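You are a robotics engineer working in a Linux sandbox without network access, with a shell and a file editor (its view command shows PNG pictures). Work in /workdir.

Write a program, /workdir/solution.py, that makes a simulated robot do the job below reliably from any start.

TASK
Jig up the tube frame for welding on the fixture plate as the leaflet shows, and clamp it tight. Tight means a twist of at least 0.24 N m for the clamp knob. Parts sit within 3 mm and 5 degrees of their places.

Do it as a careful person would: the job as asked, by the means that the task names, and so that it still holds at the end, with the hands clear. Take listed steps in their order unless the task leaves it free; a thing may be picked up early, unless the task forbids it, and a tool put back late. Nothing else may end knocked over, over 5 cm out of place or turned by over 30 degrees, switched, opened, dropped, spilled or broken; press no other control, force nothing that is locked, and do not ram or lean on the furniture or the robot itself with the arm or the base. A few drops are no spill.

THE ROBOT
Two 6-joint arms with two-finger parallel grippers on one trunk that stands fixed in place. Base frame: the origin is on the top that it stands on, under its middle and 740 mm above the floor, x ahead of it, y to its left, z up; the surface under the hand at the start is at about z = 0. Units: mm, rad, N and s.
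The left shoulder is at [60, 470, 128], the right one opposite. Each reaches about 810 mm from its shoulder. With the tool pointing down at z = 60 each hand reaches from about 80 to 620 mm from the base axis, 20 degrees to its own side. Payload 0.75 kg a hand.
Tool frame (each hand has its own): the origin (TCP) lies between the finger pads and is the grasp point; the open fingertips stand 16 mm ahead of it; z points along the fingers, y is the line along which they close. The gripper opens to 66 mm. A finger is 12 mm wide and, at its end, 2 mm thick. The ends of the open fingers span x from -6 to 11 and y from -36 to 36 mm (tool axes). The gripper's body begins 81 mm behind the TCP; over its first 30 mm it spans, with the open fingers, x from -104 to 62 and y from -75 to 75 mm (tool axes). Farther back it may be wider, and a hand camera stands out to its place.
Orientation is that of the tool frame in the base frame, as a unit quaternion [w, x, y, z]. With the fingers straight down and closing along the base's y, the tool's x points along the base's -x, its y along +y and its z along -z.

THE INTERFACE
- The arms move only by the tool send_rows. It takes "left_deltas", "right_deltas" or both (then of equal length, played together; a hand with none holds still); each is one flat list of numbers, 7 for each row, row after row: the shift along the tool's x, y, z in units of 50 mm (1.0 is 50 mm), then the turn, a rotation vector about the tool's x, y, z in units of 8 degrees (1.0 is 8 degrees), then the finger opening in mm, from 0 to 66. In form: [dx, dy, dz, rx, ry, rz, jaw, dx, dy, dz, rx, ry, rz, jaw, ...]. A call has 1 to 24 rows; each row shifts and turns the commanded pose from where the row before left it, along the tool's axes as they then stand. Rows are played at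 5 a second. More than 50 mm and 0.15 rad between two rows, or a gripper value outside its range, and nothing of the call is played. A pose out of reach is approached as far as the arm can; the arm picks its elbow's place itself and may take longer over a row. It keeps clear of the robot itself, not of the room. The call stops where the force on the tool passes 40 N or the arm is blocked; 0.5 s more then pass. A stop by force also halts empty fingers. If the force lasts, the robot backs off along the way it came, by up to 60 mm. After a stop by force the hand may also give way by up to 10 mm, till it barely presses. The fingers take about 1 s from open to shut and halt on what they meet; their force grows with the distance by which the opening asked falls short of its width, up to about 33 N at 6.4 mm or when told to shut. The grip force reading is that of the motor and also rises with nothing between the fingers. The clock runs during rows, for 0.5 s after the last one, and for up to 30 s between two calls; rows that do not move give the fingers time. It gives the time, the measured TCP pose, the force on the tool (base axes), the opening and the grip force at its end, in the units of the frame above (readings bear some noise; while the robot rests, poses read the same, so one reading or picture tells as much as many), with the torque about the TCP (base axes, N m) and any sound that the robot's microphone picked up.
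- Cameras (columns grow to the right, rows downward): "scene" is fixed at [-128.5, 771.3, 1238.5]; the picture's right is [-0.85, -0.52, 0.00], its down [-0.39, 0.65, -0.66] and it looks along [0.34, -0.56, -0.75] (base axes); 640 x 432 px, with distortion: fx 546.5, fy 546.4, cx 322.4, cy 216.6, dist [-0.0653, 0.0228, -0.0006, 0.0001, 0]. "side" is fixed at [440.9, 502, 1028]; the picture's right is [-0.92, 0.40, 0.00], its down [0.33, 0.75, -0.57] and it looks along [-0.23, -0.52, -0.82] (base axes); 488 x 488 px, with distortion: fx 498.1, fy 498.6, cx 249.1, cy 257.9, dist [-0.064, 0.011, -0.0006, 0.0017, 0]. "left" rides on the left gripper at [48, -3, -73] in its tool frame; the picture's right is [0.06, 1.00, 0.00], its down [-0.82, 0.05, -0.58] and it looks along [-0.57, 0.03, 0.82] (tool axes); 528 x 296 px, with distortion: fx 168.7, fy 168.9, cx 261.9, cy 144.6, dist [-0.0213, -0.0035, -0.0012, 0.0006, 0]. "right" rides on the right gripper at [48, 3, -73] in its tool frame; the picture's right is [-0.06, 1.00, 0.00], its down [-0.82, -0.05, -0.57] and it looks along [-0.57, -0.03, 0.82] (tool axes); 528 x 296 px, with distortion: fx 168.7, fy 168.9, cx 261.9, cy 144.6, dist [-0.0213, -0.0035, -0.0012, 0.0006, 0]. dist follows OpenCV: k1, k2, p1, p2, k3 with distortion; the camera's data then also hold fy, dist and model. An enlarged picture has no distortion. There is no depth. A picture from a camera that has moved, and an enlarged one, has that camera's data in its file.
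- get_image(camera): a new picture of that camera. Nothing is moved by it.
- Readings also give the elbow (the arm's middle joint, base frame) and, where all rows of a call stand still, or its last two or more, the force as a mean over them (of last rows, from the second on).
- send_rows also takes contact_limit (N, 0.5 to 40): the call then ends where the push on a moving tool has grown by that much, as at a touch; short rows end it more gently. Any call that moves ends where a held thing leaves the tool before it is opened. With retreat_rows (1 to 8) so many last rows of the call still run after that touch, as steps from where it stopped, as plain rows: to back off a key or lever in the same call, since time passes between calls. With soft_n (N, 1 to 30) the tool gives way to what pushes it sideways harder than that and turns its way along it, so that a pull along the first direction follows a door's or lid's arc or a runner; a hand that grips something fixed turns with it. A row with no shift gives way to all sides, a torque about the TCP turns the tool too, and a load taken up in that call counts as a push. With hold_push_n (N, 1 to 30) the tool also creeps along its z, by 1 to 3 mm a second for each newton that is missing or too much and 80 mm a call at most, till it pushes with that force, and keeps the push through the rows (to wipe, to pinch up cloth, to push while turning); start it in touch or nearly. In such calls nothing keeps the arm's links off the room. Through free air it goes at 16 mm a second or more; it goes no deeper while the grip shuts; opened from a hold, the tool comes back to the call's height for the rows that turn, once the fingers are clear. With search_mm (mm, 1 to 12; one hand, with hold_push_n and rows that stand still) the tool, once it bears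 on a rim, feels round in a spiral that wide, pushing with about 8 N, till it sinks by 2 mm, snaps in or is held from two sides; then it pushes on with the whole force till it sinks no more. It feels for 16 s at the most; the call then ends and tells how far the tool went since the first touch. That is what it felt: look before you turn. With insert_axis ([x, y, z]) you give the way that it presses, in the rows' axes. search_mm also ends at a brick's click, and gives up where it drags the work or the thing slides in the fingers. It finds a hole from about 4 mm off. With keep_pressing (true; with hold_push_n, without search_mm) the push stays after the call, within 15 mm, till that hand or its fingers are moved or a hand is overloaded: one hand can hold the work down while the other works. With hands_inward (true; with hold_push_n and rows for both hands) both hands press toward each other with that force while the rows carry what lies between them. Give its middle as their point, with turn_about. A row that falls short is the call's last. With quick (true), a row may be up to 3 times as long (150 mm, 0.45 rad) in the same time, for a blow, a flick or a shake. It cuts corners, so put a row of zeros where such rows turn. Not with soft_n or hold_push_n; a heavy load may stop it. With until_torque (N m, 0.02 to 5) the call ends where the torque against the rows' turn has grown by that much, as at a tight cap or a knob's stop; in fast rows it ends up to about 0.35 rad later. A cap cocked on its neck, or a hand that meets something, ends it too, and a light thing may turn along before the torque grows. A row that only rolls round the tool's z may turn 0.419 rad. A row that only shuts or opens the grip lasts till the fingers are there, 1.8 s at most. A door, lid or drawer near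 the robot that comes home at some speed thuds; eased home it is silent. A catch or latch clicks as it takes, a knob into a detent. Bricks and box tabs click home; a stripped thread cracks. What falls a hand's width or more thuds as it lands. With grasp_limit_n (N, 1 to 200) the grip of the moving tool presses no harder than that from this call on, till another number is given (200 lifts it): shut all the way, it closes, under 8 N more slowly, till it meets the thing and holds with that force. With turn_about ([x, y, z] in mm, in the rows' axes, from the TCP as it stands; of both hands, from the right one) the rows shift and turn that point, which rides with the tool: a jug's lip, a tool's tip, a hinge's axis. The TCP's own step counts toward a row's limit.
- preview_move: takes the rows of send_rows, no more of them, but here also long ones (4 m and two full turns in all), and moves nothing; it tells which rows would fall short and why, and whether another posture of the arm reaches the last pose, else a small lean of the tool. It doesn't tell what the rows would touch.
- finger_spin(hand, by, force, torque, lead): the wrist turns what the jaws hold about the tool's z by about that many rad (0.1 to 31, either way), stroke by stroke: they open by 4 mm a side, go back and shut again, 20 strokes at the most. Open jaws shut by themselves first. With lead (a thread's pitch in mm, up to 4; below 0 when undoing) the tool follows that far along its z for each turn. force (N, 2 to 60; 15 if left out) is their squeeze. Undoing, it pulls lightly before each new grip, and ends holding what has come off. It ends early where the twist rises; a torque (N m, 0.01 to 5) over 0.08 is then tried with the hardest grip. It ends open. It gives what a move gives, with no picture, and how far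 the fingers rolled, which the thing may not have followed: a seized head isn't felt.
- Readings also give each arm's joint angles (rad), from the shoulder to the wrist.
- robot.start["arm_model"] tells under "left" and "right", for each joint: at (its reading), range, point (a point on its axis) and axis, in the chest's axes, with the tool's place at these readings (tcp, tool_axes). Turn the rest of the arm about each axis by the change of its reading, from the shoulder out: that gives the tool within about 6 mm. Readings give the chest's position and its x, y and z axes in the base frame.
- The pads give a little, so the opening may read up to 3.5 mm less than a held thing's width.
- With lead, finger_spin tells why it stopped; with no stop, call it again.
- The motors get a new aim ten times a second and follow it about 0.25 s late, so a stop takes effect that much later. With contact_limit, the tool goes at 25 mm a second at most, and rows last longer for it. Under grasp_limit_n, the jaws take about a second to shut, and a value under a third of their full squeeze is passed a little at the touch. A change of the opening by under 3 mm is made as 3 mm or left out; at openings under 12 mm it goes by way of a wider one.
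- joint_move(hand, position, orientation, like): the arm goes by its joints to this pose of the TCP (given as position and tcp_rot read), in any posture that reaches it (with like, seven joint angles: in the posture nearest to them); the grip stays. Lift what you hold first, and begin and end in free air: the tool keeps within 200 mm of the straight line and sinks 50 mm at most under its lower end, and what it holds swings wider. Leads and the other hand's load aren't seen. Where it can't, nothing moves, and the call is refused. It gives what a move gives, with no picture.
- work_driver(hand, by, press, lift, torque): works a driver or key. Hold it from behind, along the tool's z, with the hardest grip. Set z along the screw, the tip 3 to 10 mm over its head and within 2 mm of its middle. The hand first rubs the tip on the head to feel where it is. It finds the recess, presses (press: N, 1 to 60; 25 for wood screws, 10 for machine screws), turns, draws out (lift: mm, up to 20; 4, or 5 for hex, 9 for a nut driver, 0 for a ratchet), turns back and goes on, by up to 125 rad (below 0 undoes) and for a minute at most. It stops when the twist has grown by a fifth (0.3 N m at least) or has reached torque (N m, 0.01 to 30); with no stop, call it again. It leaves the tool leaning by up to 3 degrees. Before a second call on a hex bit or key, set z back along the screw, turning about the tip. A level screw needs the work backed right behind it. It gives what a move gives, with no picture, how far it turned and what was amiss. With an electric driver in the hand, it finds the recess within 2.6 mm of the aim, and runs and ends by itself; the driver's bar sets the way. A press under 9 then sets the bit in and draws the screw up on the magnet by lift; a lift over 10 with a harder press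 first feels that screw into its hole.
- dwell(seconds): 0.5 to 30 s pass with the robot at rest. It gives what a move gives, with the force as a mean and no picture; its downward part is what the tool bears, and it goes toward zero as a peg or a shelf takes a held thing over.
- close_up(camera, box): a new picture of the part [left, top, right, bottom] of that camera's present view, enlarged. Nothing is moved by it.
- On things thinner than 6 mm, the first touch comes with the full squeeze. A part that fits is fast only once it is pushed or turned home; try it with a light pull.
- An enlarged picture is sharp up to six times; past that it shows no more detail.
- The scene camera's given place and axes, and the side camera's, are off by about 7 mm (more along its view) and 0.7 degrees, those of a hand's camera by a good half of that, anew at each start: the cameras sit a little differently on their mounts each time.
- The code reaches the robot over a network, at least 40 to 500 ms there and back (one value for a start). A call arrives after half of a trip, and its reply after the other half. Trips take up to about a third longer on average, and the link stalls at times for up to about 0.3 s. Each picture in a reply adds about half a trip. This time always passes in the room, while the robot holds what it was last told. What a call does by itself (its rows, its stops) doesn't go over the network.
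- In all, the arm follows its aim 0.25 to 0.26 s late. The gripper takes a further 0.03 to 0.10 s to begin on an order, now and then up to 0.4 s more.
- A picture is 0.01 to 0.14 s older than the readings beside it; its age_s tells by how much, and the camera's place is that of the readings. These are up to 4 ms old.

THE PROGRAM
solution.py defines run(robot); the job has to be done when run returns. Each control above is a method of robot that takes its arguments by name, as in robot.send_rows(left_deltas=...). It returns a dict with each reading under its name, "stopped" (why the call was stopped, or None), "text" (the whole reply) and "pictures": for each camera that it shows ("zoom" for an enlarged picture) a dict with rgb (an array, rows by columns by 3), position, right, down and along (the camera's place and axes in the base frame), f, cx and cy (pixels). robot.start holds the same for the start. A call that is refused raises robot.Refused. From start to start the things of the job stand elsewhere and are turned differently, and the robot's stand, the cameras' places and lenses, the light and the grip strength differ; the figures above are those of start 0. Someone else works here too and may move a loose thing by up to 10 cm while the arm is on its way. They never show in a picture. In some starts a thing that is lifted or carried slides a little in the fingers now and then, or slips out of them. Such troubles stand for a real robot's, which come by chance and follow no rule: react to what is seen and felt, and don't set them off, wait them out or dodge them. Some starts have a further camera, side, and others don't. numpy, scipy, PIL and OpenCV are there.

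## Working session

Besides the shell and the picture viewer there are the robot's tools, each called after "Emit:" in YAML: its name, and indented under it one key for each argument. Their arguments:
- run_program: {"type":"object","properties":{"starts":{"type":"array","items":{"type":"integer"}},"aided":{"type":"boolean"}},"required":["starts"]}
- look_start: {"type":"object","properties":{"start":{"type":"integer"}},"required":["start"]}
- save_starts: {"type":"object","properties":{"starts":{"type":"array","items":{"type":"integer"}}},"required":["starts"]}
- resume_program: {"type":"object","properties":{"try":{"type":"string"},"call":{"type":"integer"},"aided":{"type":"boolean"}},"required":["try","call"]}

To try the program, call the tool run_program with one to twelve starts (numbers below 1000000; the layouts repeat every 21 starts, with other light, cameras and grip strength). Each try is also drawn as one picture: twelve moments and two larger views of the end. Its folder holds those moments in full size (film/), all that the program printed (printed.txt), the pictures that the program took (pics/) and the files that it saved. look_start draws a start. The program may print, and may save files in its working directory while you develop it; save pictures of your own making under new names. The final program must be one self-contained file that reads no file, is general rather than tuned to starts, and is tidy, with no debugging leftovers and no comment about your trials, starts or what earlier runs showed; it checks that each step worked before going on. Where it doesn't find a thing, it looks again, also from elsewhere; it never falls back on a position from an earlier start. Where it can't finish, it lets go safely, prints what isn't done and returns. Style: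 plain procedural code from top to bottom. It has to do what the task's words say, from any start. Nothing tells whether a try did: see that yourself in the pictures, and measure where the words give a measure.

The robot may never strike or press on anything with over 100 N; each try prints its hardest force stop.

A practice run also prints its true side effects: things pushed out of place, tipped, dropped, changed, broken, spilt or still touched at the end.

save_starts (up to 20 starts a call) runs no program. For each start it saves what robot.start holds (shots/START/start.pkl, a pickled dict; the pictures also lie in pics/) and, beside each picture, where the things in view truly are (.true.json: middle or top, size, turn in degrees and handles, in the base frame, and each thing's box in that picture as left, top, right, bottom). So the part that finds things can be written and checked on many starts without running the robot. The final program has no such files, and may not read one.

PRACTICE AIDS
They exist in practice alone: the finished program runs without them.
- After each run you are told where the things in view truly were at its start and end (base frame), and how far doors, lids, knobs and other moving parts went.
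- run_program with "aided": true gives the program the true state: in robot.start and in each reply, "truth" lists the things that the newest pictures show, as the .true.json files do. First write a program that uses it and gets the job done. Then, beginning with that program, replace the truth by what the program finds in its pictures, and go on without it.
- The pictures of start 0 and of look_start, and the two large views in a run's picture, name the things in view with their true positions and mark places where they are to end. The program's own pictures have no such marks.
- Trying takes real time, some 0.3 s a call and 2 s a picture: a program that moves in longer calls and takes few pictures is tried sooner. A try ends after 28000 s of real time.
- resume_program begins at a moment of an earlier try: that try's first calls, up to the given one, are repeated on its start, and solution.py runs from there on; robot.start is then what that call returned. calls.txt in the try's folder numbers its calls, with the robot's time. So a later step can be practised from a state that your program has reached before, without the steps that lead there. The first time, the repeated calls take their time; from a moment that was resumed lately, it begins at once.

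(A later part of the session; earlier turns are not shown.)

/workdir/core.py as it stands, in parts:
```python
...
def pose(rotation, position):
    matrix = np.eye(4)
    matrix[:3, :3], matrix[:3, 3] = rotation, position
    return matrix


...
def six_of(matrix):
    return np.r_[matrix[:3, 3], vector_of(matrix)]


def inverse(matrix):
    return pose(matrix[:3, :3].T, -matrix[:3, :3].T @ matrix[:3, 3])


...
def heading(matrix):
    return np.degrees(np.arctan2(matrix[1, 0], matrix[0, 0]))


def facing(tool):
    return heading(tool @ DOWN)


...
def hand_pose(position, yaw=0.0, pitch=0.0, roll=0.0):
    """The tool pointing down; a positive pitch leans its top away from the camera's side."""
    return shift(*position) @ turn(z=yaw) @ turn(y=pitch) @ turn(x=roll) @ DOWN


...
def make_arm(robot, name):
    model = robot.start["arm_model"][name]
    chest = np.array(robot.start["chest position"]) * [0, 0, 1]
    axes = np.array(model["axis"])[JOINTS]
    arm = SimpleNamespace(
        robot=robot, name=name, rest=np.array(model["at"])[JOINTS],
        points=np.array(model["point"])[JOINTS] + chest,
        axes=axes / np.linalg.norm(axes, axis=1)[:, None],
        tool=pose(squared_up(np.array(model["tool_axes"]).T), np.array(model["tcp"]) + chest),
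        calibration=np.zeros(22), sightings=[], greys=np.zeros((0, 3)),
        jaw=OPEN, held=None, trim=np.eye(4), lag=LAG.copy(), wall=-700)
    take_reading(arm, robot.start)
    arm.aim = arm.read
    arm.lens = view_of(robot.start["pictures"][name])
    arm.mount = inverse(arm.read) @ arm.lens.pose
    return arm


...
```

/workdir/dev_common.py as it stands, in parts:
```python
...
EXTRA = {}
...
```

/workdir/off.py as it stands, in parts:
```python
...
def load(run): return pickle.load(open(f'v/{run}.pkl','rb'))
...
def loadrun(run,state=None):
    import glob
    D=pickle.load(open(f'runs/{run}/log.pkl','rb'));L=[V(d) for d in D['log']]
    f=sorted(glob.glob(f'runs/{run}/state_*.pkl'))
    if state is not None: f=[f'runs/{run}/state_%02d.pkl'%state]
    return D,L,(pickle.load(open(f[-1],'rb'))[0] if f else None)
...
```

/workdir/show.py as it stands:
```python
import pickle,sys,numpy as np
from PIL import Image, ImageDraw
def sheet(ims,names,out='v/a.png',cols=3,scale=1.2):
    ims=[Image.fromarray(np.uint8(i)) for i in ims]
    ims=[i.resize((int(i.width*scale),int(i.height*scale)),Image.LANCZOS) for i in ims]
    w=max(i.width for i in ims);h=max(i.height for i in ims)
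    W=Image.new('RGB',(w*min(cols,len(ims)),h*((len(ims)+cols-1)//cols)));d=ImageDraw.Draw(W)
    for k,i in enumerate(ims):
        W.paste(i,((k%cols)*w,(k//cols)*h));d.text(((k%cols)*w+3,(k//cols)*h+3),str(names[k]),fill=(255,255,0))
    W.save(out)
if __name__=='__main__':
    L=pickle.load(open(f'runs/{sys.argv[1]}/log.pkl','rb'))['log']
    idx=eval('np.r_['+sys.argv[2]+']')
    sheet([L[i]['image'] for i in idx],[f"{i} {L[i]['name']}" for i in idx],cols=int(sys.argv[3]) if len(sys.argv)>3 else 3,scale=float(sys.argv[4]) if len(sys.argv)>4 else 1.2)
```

```bash
cd /workdir && cat src/f_hand.py
```

```text
# ---------------------------------------------------------------- keeping clear

PAD = np.array([3.5, 0.0, 8.0])


def hand_points(gap):
    """Points on the outside of the gripper, in the tool's frame."""
    levels = [(-2 - 20 * share, 11 + 14 * share, 2 + 22 * share, 16 - 61 * share) for share in np.linspace(0, 1, 9)]
    finger = np.array([(x, gap / 2 + y, z) for back, front, thick, z in levels + [(-25, 29, 26, -62)]
                       for x in np.linspace(back, front, 4) for y in (0, thick)])
    body = np.array([(37, 30, -81), (-37, 30, -81), (20, 75, -81), (-20, 75, -81), (28, 52, -81), (-28, 52, -81),
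                     (62, 12, -81), (55, 12, -62), (-70, 22, -95), (-104, 22, -95), (-104, 22, -150)])
    half = np.r_[finger, body]
    return np.r_[half, half * [1, -1, 1]]


def part_points(kind):
    """Points on the outside of a part, in its own frame."""
    length, width, _ = SIZES[kind]
    return np.array(list(itertools.product(np.linspace(-length, length, int(length / 6) + 1), (-width, 0, width),
                                           (0, -HEIGHTS[kind]))))


def clearance(job, points, skip=None):
    """How far these points of the base frame stay from the bench, the wall and all known things."""
    least = min(points[:, 2].min() + 5, points[:, 1].min() - job.right.wall - 6)
    for other in job.loose + job.placed + [job.plate]:
        if other is not skip:
            local = carry(inverse(other.pose), points)
            for solid in SHAPES[other.kind].solids:
                least = min(least, (local @ solid[:, :3].T + solid[:, 3]).max(1).min())
    return least


def room_for_fingers(job, kind, tool, skip=None):
    """The room that the hand has round a part, and the opening that gives it."""
    width = 2 * SIZES[kind][1]
    return max((min(clearance(job, np.concatenate([carry(shift(z=lift) @ tool, hand_points(width + spare))
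                                                   for lift in (0, 8)]), skip), spare / 2 - 1.5, 4), width + spare)
               for spare in (20, 14, 10, 7))


def held_pose(arm):
    return where(arm) @ arm.grip


def travel(job, arm, goal, jaw=None):
    """Go to a pose by a way that is high enough for the hand and what it holds."""
    start = where(arm)
    points = hand_points(max(arm.gap, jaw or 0))
    if arm.held:
        points = np.r_[points, carry(arm.grip, part_points(arm.held.kind))]
    ends = start, goal
    for height in np.arange(min(start[2, 3], goal[2, 3]), 200, 10):
        raised = [shift(z=max(0, height - end[2, 3])) @ end for end in (start, goal)]
        if any(angles_for(arm, end) is None for end in raised):
            break
        ends = raised
        swept = np.concatenate([carry(step, points) for step in steps_to(*ends, 15)])
        if clearance(job, swept[swept[:, 1] > job.right.wall + 30]) > 18:
            break
    corners = [ends[0]] * int(ends[0][2, 3] > start[2, 3] + 3)
    if any(angles_for(arm, step) is None for step in steps_to(*ends, 40)):
        corners.append(shift(x=50) @ between(*ends, 0.5))
    corners += [ends[1]] * int(ends[1][2, 3] > goal[2, 3] + 3)
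    move(arm, *corners, goal, jaw=jaw, rest=2)


def take_turn(job, arm):
    """Send the other arm home, so that this one has the bench to itself."""
    other = job.left if arm is job.right else job.right
    if np.linalg.norm(miss(HOME[other.name], where(other))[:3]) > 30:
        move(other, shift(z=max(0, 150 - where(other)[2, 3])) @ where(other), HOME[other.name])


# ---------------------------------------------------------------- looking for parts

def survey(job, arm, point, yaw):
    goal = vantage(arm, point, yaw)
    if goal is not None:
        take_turn(job, arm)
        travel(job, arm, goal, OPEN)
        view = look(arm)
        if point[1] < -500:
            find_wall(job, view)
        note(job, view, np.array(point), 330)


def find(job, kind, near):
    """The loose part of this kind that is nearest to a point; where none is known, the bench is searched."""
    for name, point, yaw in [(None, None, None)] + sorted(STRIPS, key=lambda strip: np.hypot(*(strip[1] - near[:2]))):
        if name:
            survey(job, getattr(job, name), point, yaw)
        parts = [part for part in job.loose if part.kind == kind]
        if parts:
            return min(parts, key=lambda part: np.linalg.norm(part.pose[:2, 3] - near[:2]) - 1000 * min(part.score, 0.8))
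    raise Trouble("no %s was found" % kind)


def outline(kind, place):
    return carry(place, part_points(kind))


def examine(job, arm, part):
    """Look at a part from where the hand is and measure its pose. Gives whether it was there."""
    others = [other for other in job.loose if other is not part] + job.placed + [job.plate]
    wide = look(arm)
    found = spot(wide, part.kind, part.pose[:3, 3], 25, job.placed + [job.plate], part.pose[2, 3])
    if not found:
        job.loose = [other for other in job.loose if other is not part]
        note(job, wide, part.pose[:3, 3], 160)
        return False
    start = found[0].pose
    points = outline(part.kind, start)
    distances = np.linalg.norm(points - wide.pose[:3, 3], axis=1)
    views = [look_at(arm, points[distances < distances.min() + 45], 12)] + [wide] * (part.kind not in ROUND)
    yaws = {"stop": [0], "knob": range(0, 60, 6)}.get(part.kind, (-2, -1, 0, 1, 2))
    steps = np.arange(-6, 6.1, 1.0)
    start = search_shift(views, part.kind, start, [shift(x, y) @ turn(z=yaw) for x in steps for y in steps
                                                   for yaw in yaws], others)
    fit = fit_pose(views, part.kind, start, np.array([3, 3, 0.3, 0.01, 0.01, 0.01 if part.kind == "stop" else 3]), others)
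    part.pose, part.score = fit.pose, 1.0
    DEBUG("examine", part.kind, fit, views)
    return fit.share > 0.25


# ---------------------------------------------------------------- picking up

HEIGHTS = {"stop": 34, "fence": 27, "long tube": 25, "short tube": 25, "strap": 10, "knob": 68}

# How far under a part's top the middle of the pads goes, and the grips to try: place along the part and pitch.
DEPTHS = {"stop": 9.5, "fence": 3, "long tube": 7, "short tube": 1.5, "strap": 0.5, "knob": 7}
GRIPS = {"stop": [(0, 0), (0, 12), (0, 20)], "knob": [(0, -35), (0, -42), (0, -48), (0, 18), (0, 26)],
         "fence": [(10, 0), (0, 0), (16, 0), (-10, 0), (-16, 0), (10, 20), (0, -20)],
         "long tube": [(0, 0), (10, 0), (-10, 0), (0, 20), (0, -20), (22, 0), (-22, 0)],
         "short tube": [(18, 0), (8, 10), (0, 0), (-15, 0), (0, -20), (28, 0)],
         "strap": [(0, 0), (15, 0), (-15, 0), (0, 20), (0, -20), (35, 0), (-35, 0)]}


def grasp_of(kind, offset, pitch, yaw=0):
    """The tool's pose in the part's frame."""
    lower = PAD[2] * (np.cos(np.radians(pitch)) - 1) + 7 * abs(np.sin(np.radians(pitch)))
    return turn(z=yaw) @ hand_pose((-offset, 0, lower - DEPTHS[kind]), 0, pitch) @ shift(*-PAD)


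def comfortable(arm, goal):
    return -goal[2, 2] > 0.5 and abs(facing(goal)) < 150 and all(
        angles_for(arm, shift(z=lift) @ goal) is not None for lift in (0, 70))


def plan_grasp(job, arm, part, goal):
    """Choose how to hold a part so that it can be both taken and set down at the goal.
    Gives the grasp, the opening and the goal, turned to suit; or None."""
    if part.kind in ROUND:
        turns = [yaw - heading(part.pose) for yaw in (90, 120, 60, -90, -60, -120, 30, 0, -30, 145, -145)]
    else:
        turns = sorted((0, 180), key=lambda yaw: abs(wrap(heading(part.pose) + yaw - 30)))
    best, best_room = None, 0.2
    for (offset, pitch), yaw in itertools.product(GRIPS[part.kind], turns):
        grasp = grasp_of(part.kind, offset, pitch, yaw)
        room, opening = room_for_fingers(job, part.kind, part.pose @ grasp, part)
        if room > best_room + 0.3 and comfortable(arm, part.pose @ grasp):
            ends = [goal @ turn(z=end) for end in range(0, 360, 30 if part.kind in ROUND else 180)]
            for end in sorted(ends, key=lambda end: abs(facing(end @ grasp) - 0.9 * facing(part.pose @ grasp))):
                least = min(room, 3 + room_for_fingers(job, part.kind, end @ grasp, part)[0])
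                if least > max(best_room + 0.3, min(room, 3) - 0.01) and comfortable(arm, end @ grasp):
                    best, best_room = (grasp, opening, end), least
        if best_room >= 4:
            break
    return best


def viewpoint(arm, kind, place, grasp):
    """A pose above a grasp from which the camera sees the whole part."""
    tool = place @ grasp
    level = shift(*place[:3, 3]) @ turn(z=facing(tool))
    for lift in (50, 35):
        goal = shift(z=lift + 0.25 * SIZES[kind][0]) @ tool
        camera = carry(inverse(level) @ goal, arm.mount[:3, 3])
        first_seen = camera[0] + camera[2] * np.tan(np.radians(3) - np.arcsin(-level[:3, 0] @ goal[:3, 2]))
        for share in (1, 0.5, 0):
            back = shift(*level[:3, 0] * share * min(0, -SIZES[kind][0] - 5 - first_seen)) @ goal
            if angles_for(arm, back) is not None:
                return back
    return shift(z=35) @ tool


def reach_down(arm, tool, height):
    """Come down on a grasp from a height above it, and make up what friction holds back."""
    move(arm, shift(z=height) @ tool, pace=12, rest=2)
    if np.linalg.norm(miss(tool, where(arm))[:2]) > 1.3:
        move(arm, shift(z=height - 4) @ tool, pace=12, rest=2)
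    move(arm, tool, pace=8, rest=2, learn=False)
    for _ in range(3):
        short = miss(where(arm), tool)[2]
        if short < 1.2 or arm.push > 12:
            break
        play(arm, [shift(z=-min(short, 4)) @ arm.aim] * 3)
    if miss(where(arm), tool)[2] > 3.5:
        raise Trouble("something is in the way of the fingers")


def pick_up(job, arm, part, goal):
    """Take a part so that it can be set down at the goal. Gives the goal, turned to suit the grip."""
    take_turn(job, arm)
    arm.trim = np.eye(4)
    plan = plan_grasp(job, arm, part, goal)
    for _ in range(3):
        if plan is None:
            raise Trouble("there is no room to take the " + part.kind)
        tool = part.pose @ plan[0]
        travel(job, arm, viewpoint(arm, part.kind, part.pose, plan[0]), max(plan[1], 44))
        if not examine(job, arm, part):
            raise Trouble("the %s is not where it was" % part.kind)
        plan = plan_grasp(job, arm, part, goal)
        if plan and np.abs(miss(part.pose @ plan[0], tool) * [1, 1, 1, 20, 20, 20]).max() < 25:
            break
    else:
        raise Trouble("the %s could not be measured" % part.kind)
    grasp, opening, goal = plan
    move(arm, shift(z=DEPTHS[part.kind] + 24) @ part.pose @ grasp, jaw=opening, rest=0)
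    reach_down(arm, part.pose @ grasp, DEPTHS[part.kind] + 16)
    before = miss(part.pose @ grasp, where(arm))
    play(arm, [arm.aim], jaw=0)
    if abs(arm.gap - 2 * SIZES[part.kind][1] + 1) > 3:
        raise Trouble("the fingers missed the " + part.kind)
    job.loose = [other for other in job.loose if other is not part]
    off = six_of(inverse(where(arm)) @ part.pose @ grasp)
    arm.held, arm.grip = part, nudge(off * [1, 0, 1, 0, 1, 0]) @ inverse(grasp)
    DEBUG("grasp", part.kind, before[:3], off * [1, 1, 1, 57, 57, 57], arm.gap, "pitch %.0f yaw %.0f" % (np.degrees(np.arccos(-grasp[2, 2])), facing(where(arm))))
    feel_grip(arm)
    move(arm, shift(z=LIFTS[part.kind]) @ where(arm), pace=6, rest=0)
    return goal


LIFTS = {"stop": 20, "fence": 20, "long tube": 12, "short tube": 12, "strap": 12, "knob": 50}


def feel_grip(arm):
    """Measure how the held part lies in the fingers, also where it has slid. Gives the view."""
    kind, start = arm.held.kind, held_pose(arm)
    view = look_at(arm, outline(kind, start), 10)
    pads = inverse(arm.grip) @ shift(*PAD)
    spread = np.array([0.4 if kind == "long tube" else 1.2, 0.7, 1, 0.25, 0.8, 0.25])
    reaches = (1.5, 1, 0.6, 0.4, 0.3)
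    kept = fit_pose([view], kind, start, spread, (), reaches, about=pads)
    slides = [pads @ shift(x, 0, z) @ turn(y=pitch) @ inverse(pads) for x in np.arange(-6, 6.1, 1.5)
              for z in np.arange(-4.5, 12.1, 1.5) for pitch in np.arange(-18, 18.1, 2 if kind == "stop" else 1)]
    slid = fit_pose([view], kind, search_shift([view], kind, start, slides, ()), spread * [4, 1, 4, 1, 8, 1], (),
                    reaches, start, pads)
    fit = slid if slid.share > kept.share + 0.08 else kept
    DEBUG("grip" if fit is kept else "SLID", kind, fit, [view], d6(inverse(pads) @ inverse(start) @ fit.pose @ pads), "/ %.2f %.2f" % (kept.share, slid.share))
    arm.grip = inverse(where(arm)) @ fit.pose
    return view


# ---------------------------------------------------------------- setting down

def trim_to_plate(job, arm):
    """Correct what is left of the arm's error by the holes that the camera sees from here."""
    view = look(arm, (80, 0, 448, 206))
    others = job.placed + job.loose + ([thing(arm.held.kind, held_pose(arm))] if arm.held else [])
    fit = fit_pose([view], "plate", job.plate.pose, np.array([1, 1, 0.7, 0.15, 0.15, 0.2]), others, (2, 1.5, 1, 0.7, 0.5))
    DEBUG("trim", "plate", fit, [view], d6(inverse(job.plate.pose) @ fit.pose))
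    if fit.count > 25 and fit.share > 0.6:
        arm.trim = job.plate.pose @ inverse(fit.pose) @ arm.trim


def off_seat(arm, goal):
    """How far the ends of the held part's underside are from their places, in the goal's frame."""
    kind = arm.held.kind
    ends = np.array([(side * SIZES[kind][0] * (kind not in ROUND), 0, -HEIGHTS[kind]) for side in (-1, 1)])
    return carry(inverse(goal) @ held_pose(arm), ends) - ends


def bring(arm, goal, **options):
    """Bring the held part to a pose. Gives how far it stays above that."""
    move(arm, goal @ inverse(arm.grip), rest=2, **options)
    DEBUG("bring", arm.held.kind, off_seat(arm, goal).ravel(), arm.push)
    return miss(where(arm), goal @ inverse(arm.grip))[2]


def wiggle(arm, goal):
    """Stir the held part under a light push. Gives how far it then stays above a pose."""
    middle = arm.aim
    pivot = shift(*held_pose(arm)[:3, 3])
    twist = 0 if arm.held.kind in ROUND else 0.6
    play(arm, [shift(radius * np.cos(k * np.pi / 3), radius * np.sin(k * np.pi / 3))
               @ pivot @ turn(z=twist * np.sin(k * np.pi / 2)) @ inverse(pivot) @ middle
               for radius in (2, 3.5) for k in range(6)] + [middle] * 2)
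    DEBUG("wiggle", arm.held.kind, off_seat(arm, goal).ravel(), arm.push)
    return miss(where(arm), goal @ inverse(arm.grip))[2]


def way_in(job, kind, goal):
    """The poses through which a part goes to its seat, from the last one in free air on. A tube goes in with
    one end first and is pushed against what that end meets; a knob first goes through the hole of its strap."""
    if kind in TUBES:
        end = shift(SIZES[kind][0], 0, -HEIGHTS[kind])
        steps = {"long tube": [(-4, 20, 4.5), (-4, 11, 4.5), (-4, 2, 4.5), (3, 2, 4.5), (2, 1, 0)],
                 "short tube": [(-3, 28, 6), (-3, 16, 6), (2, 16, 6), (1.5, 14, 0), (0, 6, 0)]}[kind]
        return [goal @ shift(x, 0, z) @ end @ turn(y=tilt) @ inverse(end) for x, z, tilt in steps]
    if kind == "knob":
        hole = shift(*miss(strap_at(job, goal).pose, goal)[:2])
        return [shift(z=height) @ hole @ goal for height in (37, 31.5)] + [shift(z=height) @ goal for height in (22, 12, 3)]
    return [shift(z=height) @ goal for height in ([2.5] if kind == "strap" else [16.5, 9, 2])]


def strap_at(job, place):
    return min((part for part in job.placed if part.kind == "strap"), key=lambda part: np.linalg.norm(miss(part.pose, place)[:2]))


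def seat(job, arm, goal):
    """Carry the held part to its place on the plate and push it home."""
    kind = arm.held.kind
    travel(job, arm, shift(z=28) @ way_in(job, kind, goal)[0] @ inverse(arm.grip))
    for aside in ((0, 0), (0, 0), (0, 0), (0, 1), (0, -1), (1, 0), (-1, 0), (0, 0)):
        bring(arm, shift(z=10) @ way_in(job, kind, goal)[0], pace=15)
        trim_to_plate(job, arm)
        view = feel_grip(arm)
        if kind == "knob":
            strap = strap_at(job, goal)
            fit = fit_pose([view], "strap", strap.pose, np.array([2, 2, 0.1, 0.01, 0.01, 1]), [thing(kind, held_pose(arm))])
            DEBUG("strap", kind, fit, [view], d6(inverse(strap.pose) @ fit.pose))
            strap.pose = fit.pose
        hover, *stages = [shift(*aside) @ step for step in way_in(job, kind, goal)]
        for again in range(3):
            if again:
                bring(arm, shift(z=12) @ hover, pace=15, learn=False)
            bring(arm, hover, pace=5)
            if np.abs(off_seat(arm, hover)[:, :2] * [0.5 if kind in TUBES else 1, 1]).max() < 1.1:
                break
        home = shift(*aside, -PUSH) @ goal
        if all(bring(arm, stage, pace=4, learn=False) < room or kind != "knob" and wiggle(arm, stage) < room
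               for stage, room in [(stage, 2.5) for stage in stages] + [(home, PUSH + 2)]):
            return
    raise Trouble("the %s does not go into its place" % kind)


PUSH = 2.5


def let_go(job, arm):
    """Take the push off, open the fingers and draw them up."""
    kind, arm.held = arm.held.kind, None
    start = where(arm)
    move(arm, start, rest=0)
    play(arm, [arm.aim], jaw=min(room_for_fingers(job, kind, start)[1], 2 * SIZES[kind][1] + 14))
    move(arm, shift(z=DEPTHS[kind] + 16) @ start, pace=8, rest=0)


def measure(job, arm, kind, place):
    """Fit a part that is expected at this place on the plate."""
    view = look_at(arm, outline(kind, place), 12)
    if kind == "knob":
        steps = (-2, -1, 0, 1, 2)
        place = search_shift([view], kind, place, [shift(x, y, z) @ turn(z=yaw) for x in steps for y in steps
                                                   for z in (-2, -1, 0) for yaw in range(0, 60, 6)], ())
    spread = np.array([2, 2, 2, 1, 1, 0.01 if kind == "stop" else 3])
    fit = fit_pose([view], kind, place, spread, [other for other in job.placed if other.kind != "knob" or kind != "knob"])
    DEBUG("measure", kind, fit, [view], d6(inverse(place) @ fit.pose), carry(inverse(job.plate.pose), fit.pose[:3, 3]))
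    return fit


def sits(job, arm, kind, goal, grasp):
    """The measured pose of a part that is seen to lie in its place, else None."""
    arm.trim = np.eye(4)
    move(arm, viewpoint(arm, kind, goal, grasp), jaw=max(arm.jaw, 44), rest=2)
    fit = measure(job, arm, kind, goal)
    off = six_of(inverse(goal) @ fit.pose)
    if fit.share > 0.3 and np.linalg.norm(off[:2]) < 2.5 and abs(off[2]) < 2.5:
        return shift(*fit.pose[:2, 3], goal[2, 3]) @ turn(z=heading(fit.pose))
    return None


# ---------------------------------------------------------------- tightening

KNOB_SEATED = 61.7
TIGHT = 0.42
STROKE = 2.75


def roll(arm, by, step, **options):
    """Turn the wrist alone, by so many rad in steps. Gives whether a rising twist ended it."""
    count = int(np.ceil(abs(by) / step))
    aims = [arm.aim @ turn(z=np.degrees(by * (k + 1) / count)) for k in range(count)]
    return bool(play(arm, aims + aims[-1:] * 3, **options)["stopped"])


def tighten(job, arm, knob):
    """Screw a knob down stroke by stroke, until its collar is on the strap and it takes the full twist."""
    x, y = knob.pose[:2, 3] - arm.points[0][:2]
    upright = hand_pose(knob.pose[:3, 3] + [0, 0, 1.5], np.degrees(np.arctan2(y, x)))
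    move(arm, shift(z=30) @ upright, jaw=50)
    reach_down(arm, upright, 18)
    try:
        for _ in range(14):
            roll(arm, -STROKE - arm.angles[5], 0.41)
            knob.pose = shift(*measure(job, arm, "knob", knob.pose).pose[:3, 3])
            play(arm, [shift(z=np.clip(1.5 - miss(where(arm), knob.pose)[2], -3, 3)) @ arm.aim] * 2)
            play(arm, [arm.aim], jaw=0)
            firm = knob.pose[2, 3] < PLATE_TOP + KNOB_SEATED + 2.5
            if roll(arm, 2 * STROKE - 1, 0.1 if firm else 0.4, until_torque=0.15):
                while arm.twist < TIGHT and arm.angles[5] < STROKE:
                    roll(arm, 0.06 if arm.twist > 0.15 else 0.15, 0.15)
                    DEBUG("twist", "knob", float(arm.angles[5]), "%.2f" % arm.twist, arm.gap)
            tight = arm.twist >= TIGHT
            play(arm, [arm.aim], jaw=50)
            if tight and firm:
                return
        raise Trouble("the knob does not get tight")
    finally:
        play(arm, [arm.aim], jaw=50)
        play(arm, [shift(z=lift) @ arm.aim for lift in (15, 30, 45)])
        roll(arm, -arm.angles[5] or 0.01, 0.41)
```

```bash
cd /workdir && cat src/g_job.py dev_common.py exp6.py off.py ed.py build.sh
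```

```text
# ---------------------------------------------------------------- the job

# The leaflet's steps: each part with the place of its top on the plate and its turn.
STEPS = ([("stop", x, y, 20, 0) for x, y in ((100, 75), (-100, 75), (-50, 25), (50, -25), (100, -75), (-100, -75))]
         + [("fence", 0, y, 13, 0) for y in (125, -125)]
         + [("long tube", x, 0, 25, 90) for x in (75, -75)]
         + [("short tube", 0, y, 25, 0) for y in (-99.3, 0, 99.3)]
         + [("strap", 0, y, 35, 0) for y in (75, -75)]
         + [("knob", 0, y, 68, 0) for y in (75, -75)])


def free_spot(job, part):
    """A clear place on the bench that both arms reach."""
    places = [shift(x, y, HEIGHTS[part.kind]) for y in range(-10, 61, 10) for x in range(190, 331, 20)]
    points = part_points(part.kind)
    for place in sorted(places, key=lambda place: -min(
            clearance(job, carry(place, points[points[:, 2] == 0]) + [0, 0, -15], part) , 30)
            + 0.02 * np.hypot(place[0, 3] - 260, 3 * place[1, 3])):
        if all(comfortable(arm, place @ grasp_of(part.kind, 18, 0)) for arm in (job.left, job.right)):
            return place
    raise Trouble("there is no free place to hand the %s over" % part.kind)


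def hand_over(job, part):
    """The left arm lays a part down where the right one reaches it."""
    arm = job.left
    goal = pick_up(job, arm, part, free_spot(job, part))
    travel(job, arm, goal @ shift(z=25) @ inverse(arm.grip))
    bring(arm, goal @ shift(z=4), pace=10)
    bring(arm, goal @ shift(z=-3), pace=4, learn=False)
    part.pose = shift(*held_pose(arm)[:2, 3], HEIGHTS[part.kind]) @ turn(z=heading(held_pose(arm)))
    let_go(job, arm)
    job.loose.append(part)


def back_off(job):
    """Let go of whatever is held and lift both hands."""
    for arm in (job.right, job.left):
        arm.held = None
        if where(arm)[2, 3] < 140:
            play(arm, [arm.aim], jaw=min(OPEN, arm.gap + 10) if arm.gap > 5 else 0)
            move(arm, shift(z=30) @ where(arm), pace=10)


def put_in_place(job, kind, goal):
    arm, near = job.right, goal[:3, 3]
    for _ in range(6):
        try:
            part = find(job, kind, near)
            near = part.pose[:3, 3]
            if plan_grasp(job, arm, part, goal) is None:
                hand_over(job, part)
            end = pick_up(job, arm, part, goal)
            seat(job, arm, end)
            grasp = inverse(arm.grip)
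            DEBUG("seated", kind, d6(inverse(end) @ held_pose(arm)))
            let_go(job, arm)
            part.pose = sits(job, arm, kind, end, grasp)
            if part.pose is not None:
                job.placed.append(part)
                return part
            raise Trouble("it does not sit")
        except Trouble as trouble:
            print("%s: %s" % (kind, trouble))
            ON_TROUBLE(job, kind, trouble)
            back_off(job)
    raise Trouble("the %s could not be put in place" % kind)


def set_up(robot):
    job = SimpleNamespace(left=make_arm(robot, "left"), right=make_arm(robot, "right"), placed=[], loose=[])
    take_turn(job, job.right)
    job.plate = find_plate(job.right)
    for arm in (job.right, job.left):
        take_turn(job, arm)
        calibrate(arm, job.plate)
        for name, point, yaw in STRIPS[:6]:
            if name == arm.name:
                survey(job, arm, point, yaw)
    return job


import pickle, time
np.set_printoptions(suppress=True, linewidth=200, precision=2)
LOG = []; CALLS = []; TAG = ['']
def d6(T): return six_of(T)*[1,1,1,57.3,57.3,57.3]
KIND={'round stop':'stop','fence bar':'fence','clamp strap':'strap','clamp knob':'knob','long tube':'long tube','short tube':'short tube'}
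def truth_things(T):
    T=T['things'] if isinstance(T,dict) else T
    return [thing(KIND[t['name']],shift(*t['centre'][:2],t['foot_top_z'][1])@turn(z=t['yaw']+(90 if t['name']=='fence bar' else 0))) for t in T if t['name'] in KIND]
def keep(name, view, **k):
    d = dict(vars(view)); d['image'] = np.round(view.image**(1/2.2)*255).astype(np.uint8); d.update(k); d['name'] = name; d['call']=len(CALLS)
    LOG.append(d)
_play, _look = play, look
def play(arm, aims, jaw=None, **o):
    try: r = _play(arm, aims, jaw, **o)
    except Trouble as t:
        DEBUG('TROUBLE', arm.name, str(t)[:90], where(arm)[:3, 3], arm.gap, 'rows %d' % len(aims), arm.robot.last['stopped'] or ''); raise
    CALLS.append(dict(tag=TAG[0], arm=arm.name, aim=aims[-1], n=len(aims), angles=arm.angles, true=where(arm), o=o, lag=arm.lag.copy(), r={k: v for k, v in r.items() if k not in ('pictures', 'truth')}))
    return r
def look(arm, box=None):
    v = _look(arm, box); keep(TAG[0], v, arm=arm.name, tool=where(arm)); return v
EXTRA = {}
class Counting:
    def __init__(s, robot): s.r = robot; s.n = 0; s.start = robot.start; s.Refused = robot.Refused
    def __getattr__(s, name):
        def call(**k):
            s.n += 1
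            s.last = getattr(s.r, name)(**k)
            return s.last
        return call
def save_state(job, step):
    robot = job.right.robot
    for a in (job.left, job.right): a.robot = None
    pickle.dump((job, robot.n), open('state_%02d.pkl' % step, 'wb'))
    for a in (job.left, job.right): a.robot = robot
    DEBUG('STATE', str(step), 'call %d' % robot.n)
def load_state(robot, run, step):
    job, robot.n = pickle.load(open('/workdir/runs/%s/state_%02d.pkl' % (run, step), 'rb'))
    for a in (job.left, job.right): a.robot = robot
    EXTRA.update(plate=job.plate.pose, right=job.right.calibration, left=job.left.calibration)
    return job
def run(robot):
    try:
        experiment(Counting(robot))
    except Exception as e:
        import traceback; print('CRASH', traceback.format_exc()[-700:])
    finally:
        pickle.dump({'log': LOG, 'extra': robot.start, 'calls': CALLS, 'more': EXTRA}, open('log.pkl', 'wb'))
VERB = {'examine','grasp','grip','trim','lower','wiggle','seated','sits'}
NOTES = []
def DEBUG(tag, kind, *a):
    s = ''
    for x in a:
        if isinstance(x, SimpleNamespace): s += ' sh%.2f n%d' % (x.share, x.count); LOG[-1].setdefault('fits', []).append((kind, x.pose))
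        elif isinstance(x, list): s += ' #%d' % (len(LOG) - 1)
        elif isinstance(x, np.ndarray): s += ' [' + ' '.join('%.1f' % e for e in x) + ']'
        else: s += ' %.1f' % x if isinstance(x, float) else ' %s' % x
    NOTES.append('%d %s %s%s' % (len(CALLS), tag, kind, s))
    open('notes.txt', 'a').write(NOTES[-1] + '\n')

def ON_TROUBLE(job, kind, trouble):
    DEBUG('FAIL', kind, str(trouble)[:80], 'call %d' % job.right.robot.n)
    r = job.right.robot.close_up(camera='scene', box=[230, 90, 510, 279]); v = view_of(r['pictures']['zoom']); keep('scene ' + kind, v)
def experiment(robot):
    job=set_up(robot);EXTRA.update(plate=job.plate.pose,right=job.right.calibration,left=job.left.calibration)
    if len(job.loose)!=17: print(job.right.wall,sorted(p.kind[:3] for p in job.loose))
    for k,(kind,x,y,z,yaw) in enumerate(STEPS):
        save_state(job,k)
        TAG[0]=kind;part=put_in_place(job,kind,job.plate.pose@shift(x,y,z)@turn(z=yaw))
        if kind=='knob': tighten(job,job.right,part)
    take_turn(job,job.left);print('DONE')
import pickle,sys,time
from core import *
from show import sheet
np.set_printoptions(suppress=True,linewidth=200,precision=2)
def V(d,old=False):
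    v=SimpleNamespace(**d);v.image=(v.image.astype(np.float32)/255)**2.2
    if old: v.middle=v.middle-.5
    return v
def rgb(v): return np.uint8(np.round(np.clip(v.image,0,1)**(1/2.2)*255))
def d6(T): return six_of(T)*[1,1,1,57.3,57.3,57.3]
def draw(v,items,s=2,fingers=False):
    im=cv2.resize(rgb(v),None,fx=s,fy=s,interpolation=cv2.INTER_CUBIC)
    if fingers:
        H,W=v.image.shape[:2];g=np.stack(np.meshgrid(np.arange(0,W,3),np.arange(0,H,3)),-1).reshape(-1,2)
        K=np.array([[v.focal[0],0,v.middle[0]],[0,v.focal[1],v.middle[1]],[0,0,1]])
        n=cv2.undistortPoints(g[:,None].astype(float),K,v.lens)[:,0]
        ok=visible(v,carry(v.pose,np.c_[n,np.ones(len(n))]*300),[])
        for u in g[~ok]: im[u[1]*s,u[0]*s]=(255,0,255)
    for pts,col in items:
        for u in (project(v,pts)+.5)*s-.5 if len(pts) else []:
            if np.isfinite(u).all() and abs(u).max()<1e4: cv2.circle(im,(int(u[0]*16),int(u[1]*16)),14,col,-1,cv2.LINE_AA,4)
    return im
def model(v,kind,T,others=(),col=(0,255,0)):
    return carry(T,edges_in_view(v,kind,T,others)[:,:3]),col
def calib007(run,verbose=False):
    D=pickle.load(open(f'runs/{run}/log.pkl','rb'));arm=make_arm(SimpleNamespace(start=D['extra']),'right')
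    L=[V(d,True) for d in D['log'] if d['name']!='scene']
    v=locate_view(arm,L[0]);P=spot_plate(v);plate=thing('plate',shift(*P[:2,3],PLATE_TOP)@turn(z=heading(P)))
    sight_plate(arm,plate,v,P,doubt=3)
    for v in L[1:20]:
        t=time.time();locate_view(arm,v);ok=sight_plate(arm,plate,v,plate.pose,doubt=12)
        if verbose: print(v.name,ok,d6(inverse(plate.pose)@v.pose@arm.sightings[-1][2]),round(time.time()-t,2))
    x,y,z,yaw=arm.calibration[STAND];plate.pose=inverse(nudge([x,y,0,0,0,yaw]))@plate.pose;arm.calibration[STAND]=[0,0,z,0]
    for v in L: locate_view(arm,v)
    return D,arm,plate,L
KIND={'round stop':'stop','fence bar':'fence','clamp strap':'strap','clamp knob':'knob','long tube':'long tube','short tube':'short tube'}
def truth_things(T):
    T=T['things'] if isinstance(T,dict) else T
    return [thing(KIND[t['name']],shift(*t['centre'][:2],t['foot_top_z'][1])@turn(z=t['yaw']+(90 if t['name']=='fence bar' else 0))) for t in T if t['name'] in KIND]
def load(run): return pickle.load(open(f'v/{run}.pkl','rb'))
def load010(s):
    D=pickle.load(open(f'runs/010_start{s}/log.pkl','rb'));arms={n:make_arm(SimpleNamespace(start=D['extra']),n) for n in ('right','left')}
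    for n in arms: arms[n].calibration=D['more'][n].copy()
    x,y,z,yaw=arms['right'].calibration[STAND];G=inverse(nudge([x,y,0,0,0,yaw]));plate=thing('plate',G@D['more']['plate'])
    for a in arms.values(): a.trim=G
    L=[V(d) for d in D['log']]
    for v in L: locate_view(arms[v.arm],v)
    for n,a in arms.items():
        c=[]
        for v in L:
            if v.arm==n and v.name[:3]=='cal':
                p=carry(plate.pose,[(x,y,0) for x in range(-75,76,50) for y in range(-100,101,50)]);p=p[visible(v,p,[])]
                if len(p): c+=list(np.log(sample(cv2.blur(v.image,(7,7)),project(v,p)[None])[0]))
        c=np.array(c);a.white=np.median(c-c[:,1:2],axis=0)
    for v in L: v.white=arms[v.arm].white
    return D,arms,plate,L,truth_things(D['extra']['truth'])
def loadrun(run,state=None):
    import glob
    D=pickle.load(open(f'runs/{run}/log.pkl','rb'));L=[V(d) for d in D['log']]
    f=sorted(glob.glob(f'runs/{run}/state_*.pkl'))
    if state is not None: f=[f'runs/{run}/state_%02d.pkl'%state]
    return D,L,(pickle.load(open(f[-1],'rb'))[0] if f else None)
def fits(L,idx,cols=3,scale=.5,s=2):
    sheet([draw(L[i],[model(L[i],a,T) for a,T in getattr(L[i],'fits',[])],s=s) for i in idx],[f'{i} {L[i].name} c{L[i].call}' for i in idx],cols=cols,scale=scale)
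def sub(f,a,b,n=1):
    s=open(f).read();assert s.count(a)>=1,(f,a);open(f,'w').write(s.replace(a,b) if n==0 else s.replace(a,b,n))
def cut(f,a,b,new):
    s=open(f).read();i=s.index(a);j=s.index(b,i+1) if b else len(s);open(f,'w').write(s[:i]+new+s[j:])
#!/bin/bash
cat src/*.py dev_common.py $1 > solution.py
cat src/*.py > core.py
python3 -c "import ast;ast.parse(open('solution.py').read())"
```

View /workdir/v/a.png

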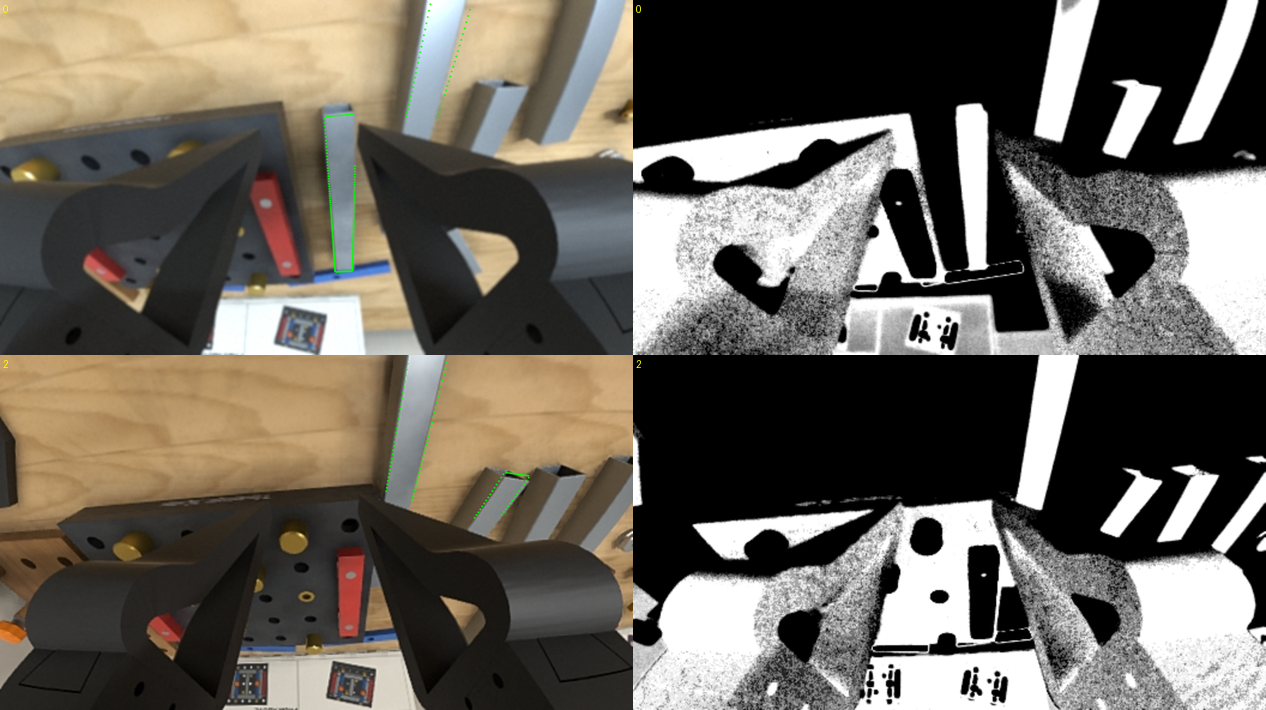

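```bash
cd /workdir && for s in 0 2; do echo == $s; grep -n -A8 "STATE 8 " runs/018_start$s/notes.txt | cut -c1-150; done; cat > an20.py <<'E'
from off import *
for s in (0,2):
    D,L,job=loadrun(f'018_start{s}',8)
    print(s,[(p.kind,*np.round(p.pose[:3,3]),round(heading(p.pose)),round(p.score,2)) for p in job.loose if 'tube' in p.kind])
    print([(i,v.name,v.call,np.round(v.tool[:3,3]) if hasattr(v,'tool') else None) for i,v in enumerate(L) if 'long' in v.name][:6])
E
python3 an20.py | sed 's/np.float64//g;s/np.float32//g'; ls shots | head -30; cat shots/2/*.true.json 2>/dev/null | head -c 300
```

```text
== 0
119:174 STATE 8 call 243
120-175 FAIL long tube the long tube is not where it was call 245
121-178 FAIL long tube the long tube is not where it was call 250
122-185 FAIL long tube the long tube is not where it was call 261
123-188 FAIL long tube the long tube is not where it was call 266
124-195 FAIL long tube the long tube is not where it was call 277
125-201 FAIL long tube the long tube is not where it was call 286
== 2
122:174 STATE 8 call 243
123-175 FAIL long tube the long tube is not where it was call 245
124-178 FAIL long tube the long tube is not where it was call 250
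125-184 FAIL long tube the long tube is not where it was call 259
126-190 FAIL long tube the long tube is not where it was call 268
127-196 FAIL long tube the long tube is not where it was call 277
128-202 FAIL long tube the long tube is not where it was call 286
0 [('short tube', (388.0), (156.0), (25.0), 33, (0.93)), ('short tube', (236.0), (124.0), (25.0), 0, (0.9)), ('long tube', (218.0), (60.0), (25.0), -3, (0.82)), ('short tube', (164.0), (176.0), (25.0), 6, (0.77)), ('long tube', (292.0), (0.0), (25.0), 0, (0.63))]
[(68, 'long tube', 175, array([168., -21., 105.])), (69, 'scene long tube', 175, None), (70, 'long tube', 178, array([223., -81., 103.])), (71, 'scene long tube', 178, None), (72, 'long tube', 181, array([305., -83., 189.])), (73, 'long tube', 183, array([299.,  22., 127.]))]
2 [('short tube', (232.0), (180.0), (25.0), 0, (0.96)), ('short tube', (424.0), (140.0), (25.0), -3, (0.95)), ('short tube', (236.0), (112.0), (25.0), 3, (0.88)), ('long tube', (188.0), (-36.0), (25.0), -3, (0.81)), ('long tube', (278.0), (36.0), (25.0), -12, (0.67))]
[(68, 'long tube', 175, array([ 149., -106.,  109.])), (69, 'scene long tube', 175, None), (70, 'long tube', 178, array([235., -20., 104.])), (71, 'scene long tube', 178, None), (72, 'long tube', 182, array([299.,  23., 188.])), (73, 'long tube', 184, array([240., -20., 105.]))]
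0
1
10
11
12
13
14
15
16
17
18
19
2
3
4
5
6
7
8
9
```

```bash
cd /workdir && cat > an20.py <<'E'
from off import *
for s in (0,2):
    D,L,job=loadrun(f'018_start{s}',8)
    for c in D['calls'][173:180]:
        print(s,c['tag'],c['n'],c['aim'][:3,3].round(),'%.0f'%facing(c['aim']),c['true'][:3,3].round(),c['angles'].round(2),c['r']['text'][:0])
    print(D['calls'][174]['r']['text'][:600])
E
python3 an20.py | cut -c1-400
```

```text
0 fence 4 [ 266. -327.  124.] 3 [ 261. -318.  118.] [ 0.65 -0.28  2.26 -0.05  1.17  0.62] 
0 long tube 13 [151.  62. 102.] -1 [168. -21. 105.] [ 1.34  0.4   1.43 -0.05  1.32  1.35] 
0 long tube 1 [151.  62. 102.] -1 [168. -20. 105.] [ 1.34  0.41  1.42 -0.05  1.33  1.36] 
0 long tube 8 [174. -22. 148.] -0 [ 190. -101.  140.] [ 1.24  0.16  1.68 -0.06  1.34  1.23] 
0 long tube 4 [207.  -1.  97.] 2 [223. -81. 103.] [ 1.18  0.29  1.61 -0.05  1.28  1.14] 
0 long tube 1 [207.  -1.  97.] 2 [225. -79. 103.] [ 1.17  0.3   1.61 -0.05  1.27  1.13] 
0 long tube 8 [231. -82. 141.] 3 [ 250. -158.  135.] [ 1.03  0.09  1.78 -0.06  1.32  0.97] 
time: 376.3
left_position: [301.9, 435.8, 245.4]
left_tcp_rot: [0.026, 0.033, 0.999, 0.024]
left_force: [0.4, -0.2, -0.3]
left_moment: [0.03, -0.02, -0.01]
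left_finger_gap: 66.0
left_finger_force: 0.1
left_joint angles: [0.187, -0.407, 0.0, 1.918, -0.056, 1.587, 0.117]
left_elbow: [-2.9, 482.1, 427.0]
right_position: [176.1, -25.8, 102.6]
right_tcp_rot: [0.024, -0.001, 1.0, -0.014]
right_force: [-2.2, -13.0, -2.6]
right_moment: [0.23, -0.06, 0.06]
right_finger_gap: 44.5
right_finger_force: 0.0
right_joint angles: [1.339, 0.405, 0.0, 1.431, -0.054, 1.323, 1.351]
right_elbow: [99.8, -302.0, 380.
2 fence 4 [ 258. -318.  128.] -2 [ 260. -329.  122.] [ 0.61 -0.31  2.26  0.05  1.18  0.63] 
2 long tube 11 [102. -26. 108.] -4 [ 149. -106.  109.] [1.34 0.11 1.83 0.03 1.17 1.4 ] 
2 long tube 1 [102. -26. 108.] -4 [ 149. -105.  109.] [1.34 0.12 1.83 0.03 1.18 1.4 ] 
2 long tube 8 [138. -97. 151.] -3 [ 184. -176.  143.] [ 1.18 -0.1   1.97  0.03  1.25  1.23] 
2 long tube 7 [187.  60. 103.] -13 [235. -20. 104.] [1.2  0.47 1.3  0.03 1.35 1.41] 
2 long tube 1 [187.  60. 103.] -13 [234. -20. 103.] [1.2  0.48 1.3  0.04 1.36 1.41] 
2 long tube 8 [223. -11. 147.] -12 [268. -90. 134.] [1.07 0.29 1.48 0.04 1.37 1.27] 
time: 380.1
left_position: [286.8, 445.6, 244.4]
left_tcp_rot: [0.025, -0.019, 0.999, 0.012]
left_force: [0.4, -0.3, 0.2]
left_moment: [0.01, 0.0, -0.01]
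left_finger_gap: 66.0
left_finger_force: 0.1
left_joint angles: [0.134, -0.461, 0.0, 1.963, -0.031, 1.595, 0.171]
left_elbow: [-19.0, 481.1, 423.1]
right_position: [142.8, -101.4, 110.6]
right_tcp_rot: [-0.01, 0.036, 0.999, 0.014]
right_force: [-1.2, -7.8, -1.6]
right_moment: [0.21, -0.03, 0.0]
right_finger_gap: 44.6
right_finger_force: 0.0
right_joint angles: [1.337, 0.113, 0.0, 1.829, 0.028, 1.175, 1.396]
right_elbow: [82.1, -379.0, 418.8]
```

```bash
cd /workdir && cat > an20.py <<'E'
from off import *
D,L,job=loadrun(f'018_start0',8)
print(D['calls'][174]['r']['text'][600:]); print({k:v for k,v in D['calls'][174]['r'].items() if 'left' not in k and 'right' not in k and k!='text'})
for n in ('left','right'): print(D['extra']['arm_model'][n]['range'])
import collections,re,glob
C=collections.Counter()
for f in glob.glob('runs/018*/log.pkl'):
    D=pickle.load(open(f,'rb'))
    for i,c in enumerate(D['calls']):
        for l in c['r']['text'].split('\n'):
            if not re.match(r'(time|left_|right_|chest)',l): C[re.sub(r'-?\d+(\.\d+)?','#',l)[:230]]+=1
for k,v in C.most_common(): print(v,k)
E
python3 an20.py | cut -c1-600
```

```text
0]
right hand out of reach, approached as far as the arm can: row 9 (row 9: the arm would meet the robot's body; short by 14.0 mm and 0.0 rad)
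right joints allow a turn about the tool's z of: [1.571, -4.363]
chest position: [0.4, 0.1, 128.0]
chest axes: [[1.0, 0.0, 0.0], [0.0, 1.0, 0.0], [0.0, 0.0, 1.0]]
{'stopped': None, 'time': 376.3, 'chest position': [0.4, 0.1, 128.0], 'chest axes': [[1.0, 0.0, 0.0], [0.0, 1.0, 0.0], [0.0, 0.0, 1.0]]}
[[-3.05433, 3.05433], [-1.81514, 1.22173], [0.0, 0.0], [0.03491, 3.10669], [-3.05433, 3.05433], [-1.8326, 2.19911], [-3.05433, 3.05433]]
[[-3.05433, 3.05433], [-1.81514, 1.22173], [0.0, 0.0], [0.03491, 3.10669], [-3.05433, 3.05433], [-1.8326, 2.19911], [-3.05433, 3.05433]]
1196 right joints allow a turn about the tool's z of: [#, #]
190 left joints allow a turn about the tool's z of: [#, #]
31 stops so far: #, the hardest at # N
4 right hand out of reach, approached as far as the arm can: row # (row #: the arm would meet the robot's body; short by # mm and # rad)
2 hardest press of base, trunk or arm so far: # N
2 stops so far: #
1 the right upper arm leant on something, up to # N
1 the right forearm leant on something, up to # N
1 left hand out of reach, approached as far as the arm can: row # (row #: the arm would meet the robot's body; short by # mm and # rad)
```

```bash
cd /workdir && python3 - <<'E'
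from off import *
import glob
ims=[];
for s in (0,2):
    ims.append(cv2.cvtColor(cv2.imread(sorted(glob.glob(f'shots/{s}/pics/*scene.png')+glob.glob(f'shots/{s}/*scene.png'))[0]),cv2.COLOR_BGR2RGB))
sheet(ims,['0','2'],cols=2,scale=1)
E
grep -n "leant\|out of reach" -r runs/018_start*/calls.txt | head; head -5 runs/018_start0/calls.txt | cut -c1-200
```

```text
1 1.7 s send_rows
2 4.3 s send_rows
3 4.5 s get_image
4 7.4 s send_rows
5 7.5 s close_up
```

View /workdir/v/a.png

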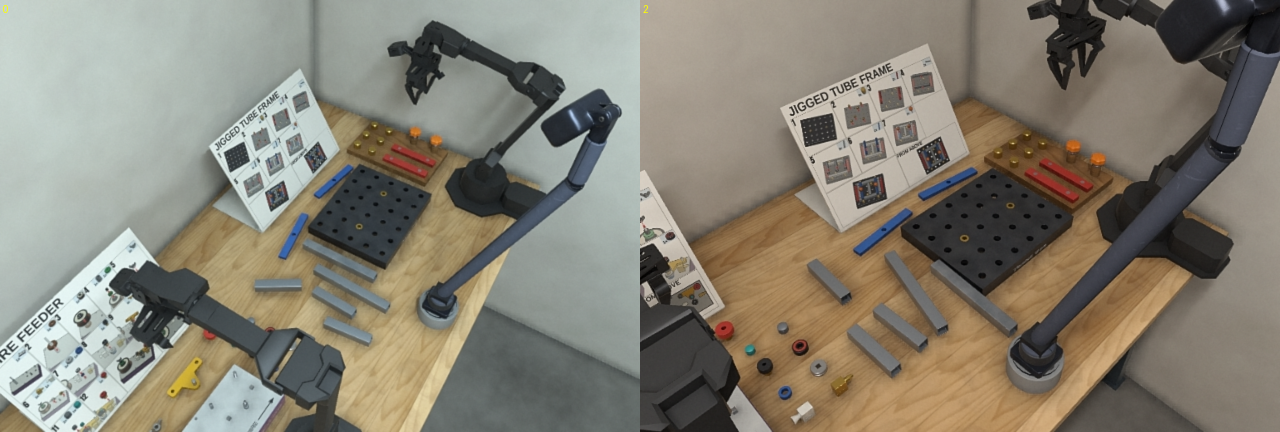

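```bash
cd /workdir && cat > exp9.py <<'E'
def experiment(robot):
    out=[]
    for name in ('right','left'):
        arm=make_arm(robot,name); s=1 if name=='right' else -1
        for yaw,pitch,z,y in itertools.product((0,45,90,135,-45,-90,-135),(-20,0,20),(20,120,220),(-150,-75,0,75)):
            if name=='left' and (pitch or z==220): continue
            if z==220 and pitch: continue
            aims=[hand_pose((x,s*y,z),s*yaw,pitch) for x in np.linspace(260,40,23)]
            rows=[];a=arm.aim
            for aim in aims:
                st=six_of(inverse(a)@aim);rows+=[*(st[:3]/50),*(np.degrees(st[3:])/8),40];a=aim
            try: t=robot.preview_move(**{name+'_deltas':[float(v) for v in rows]})
            except robot.Refused as e: t={'text':'REFUSED '+str(e)}
            out.append((name,s*yaw,pitch,z,s*y,t))
    EXTRA['prev']=out
    print(out[5][-1]);print(out[50][-1]['text'])
E
./build.sh exp9.py
```

```text
(no output)
```

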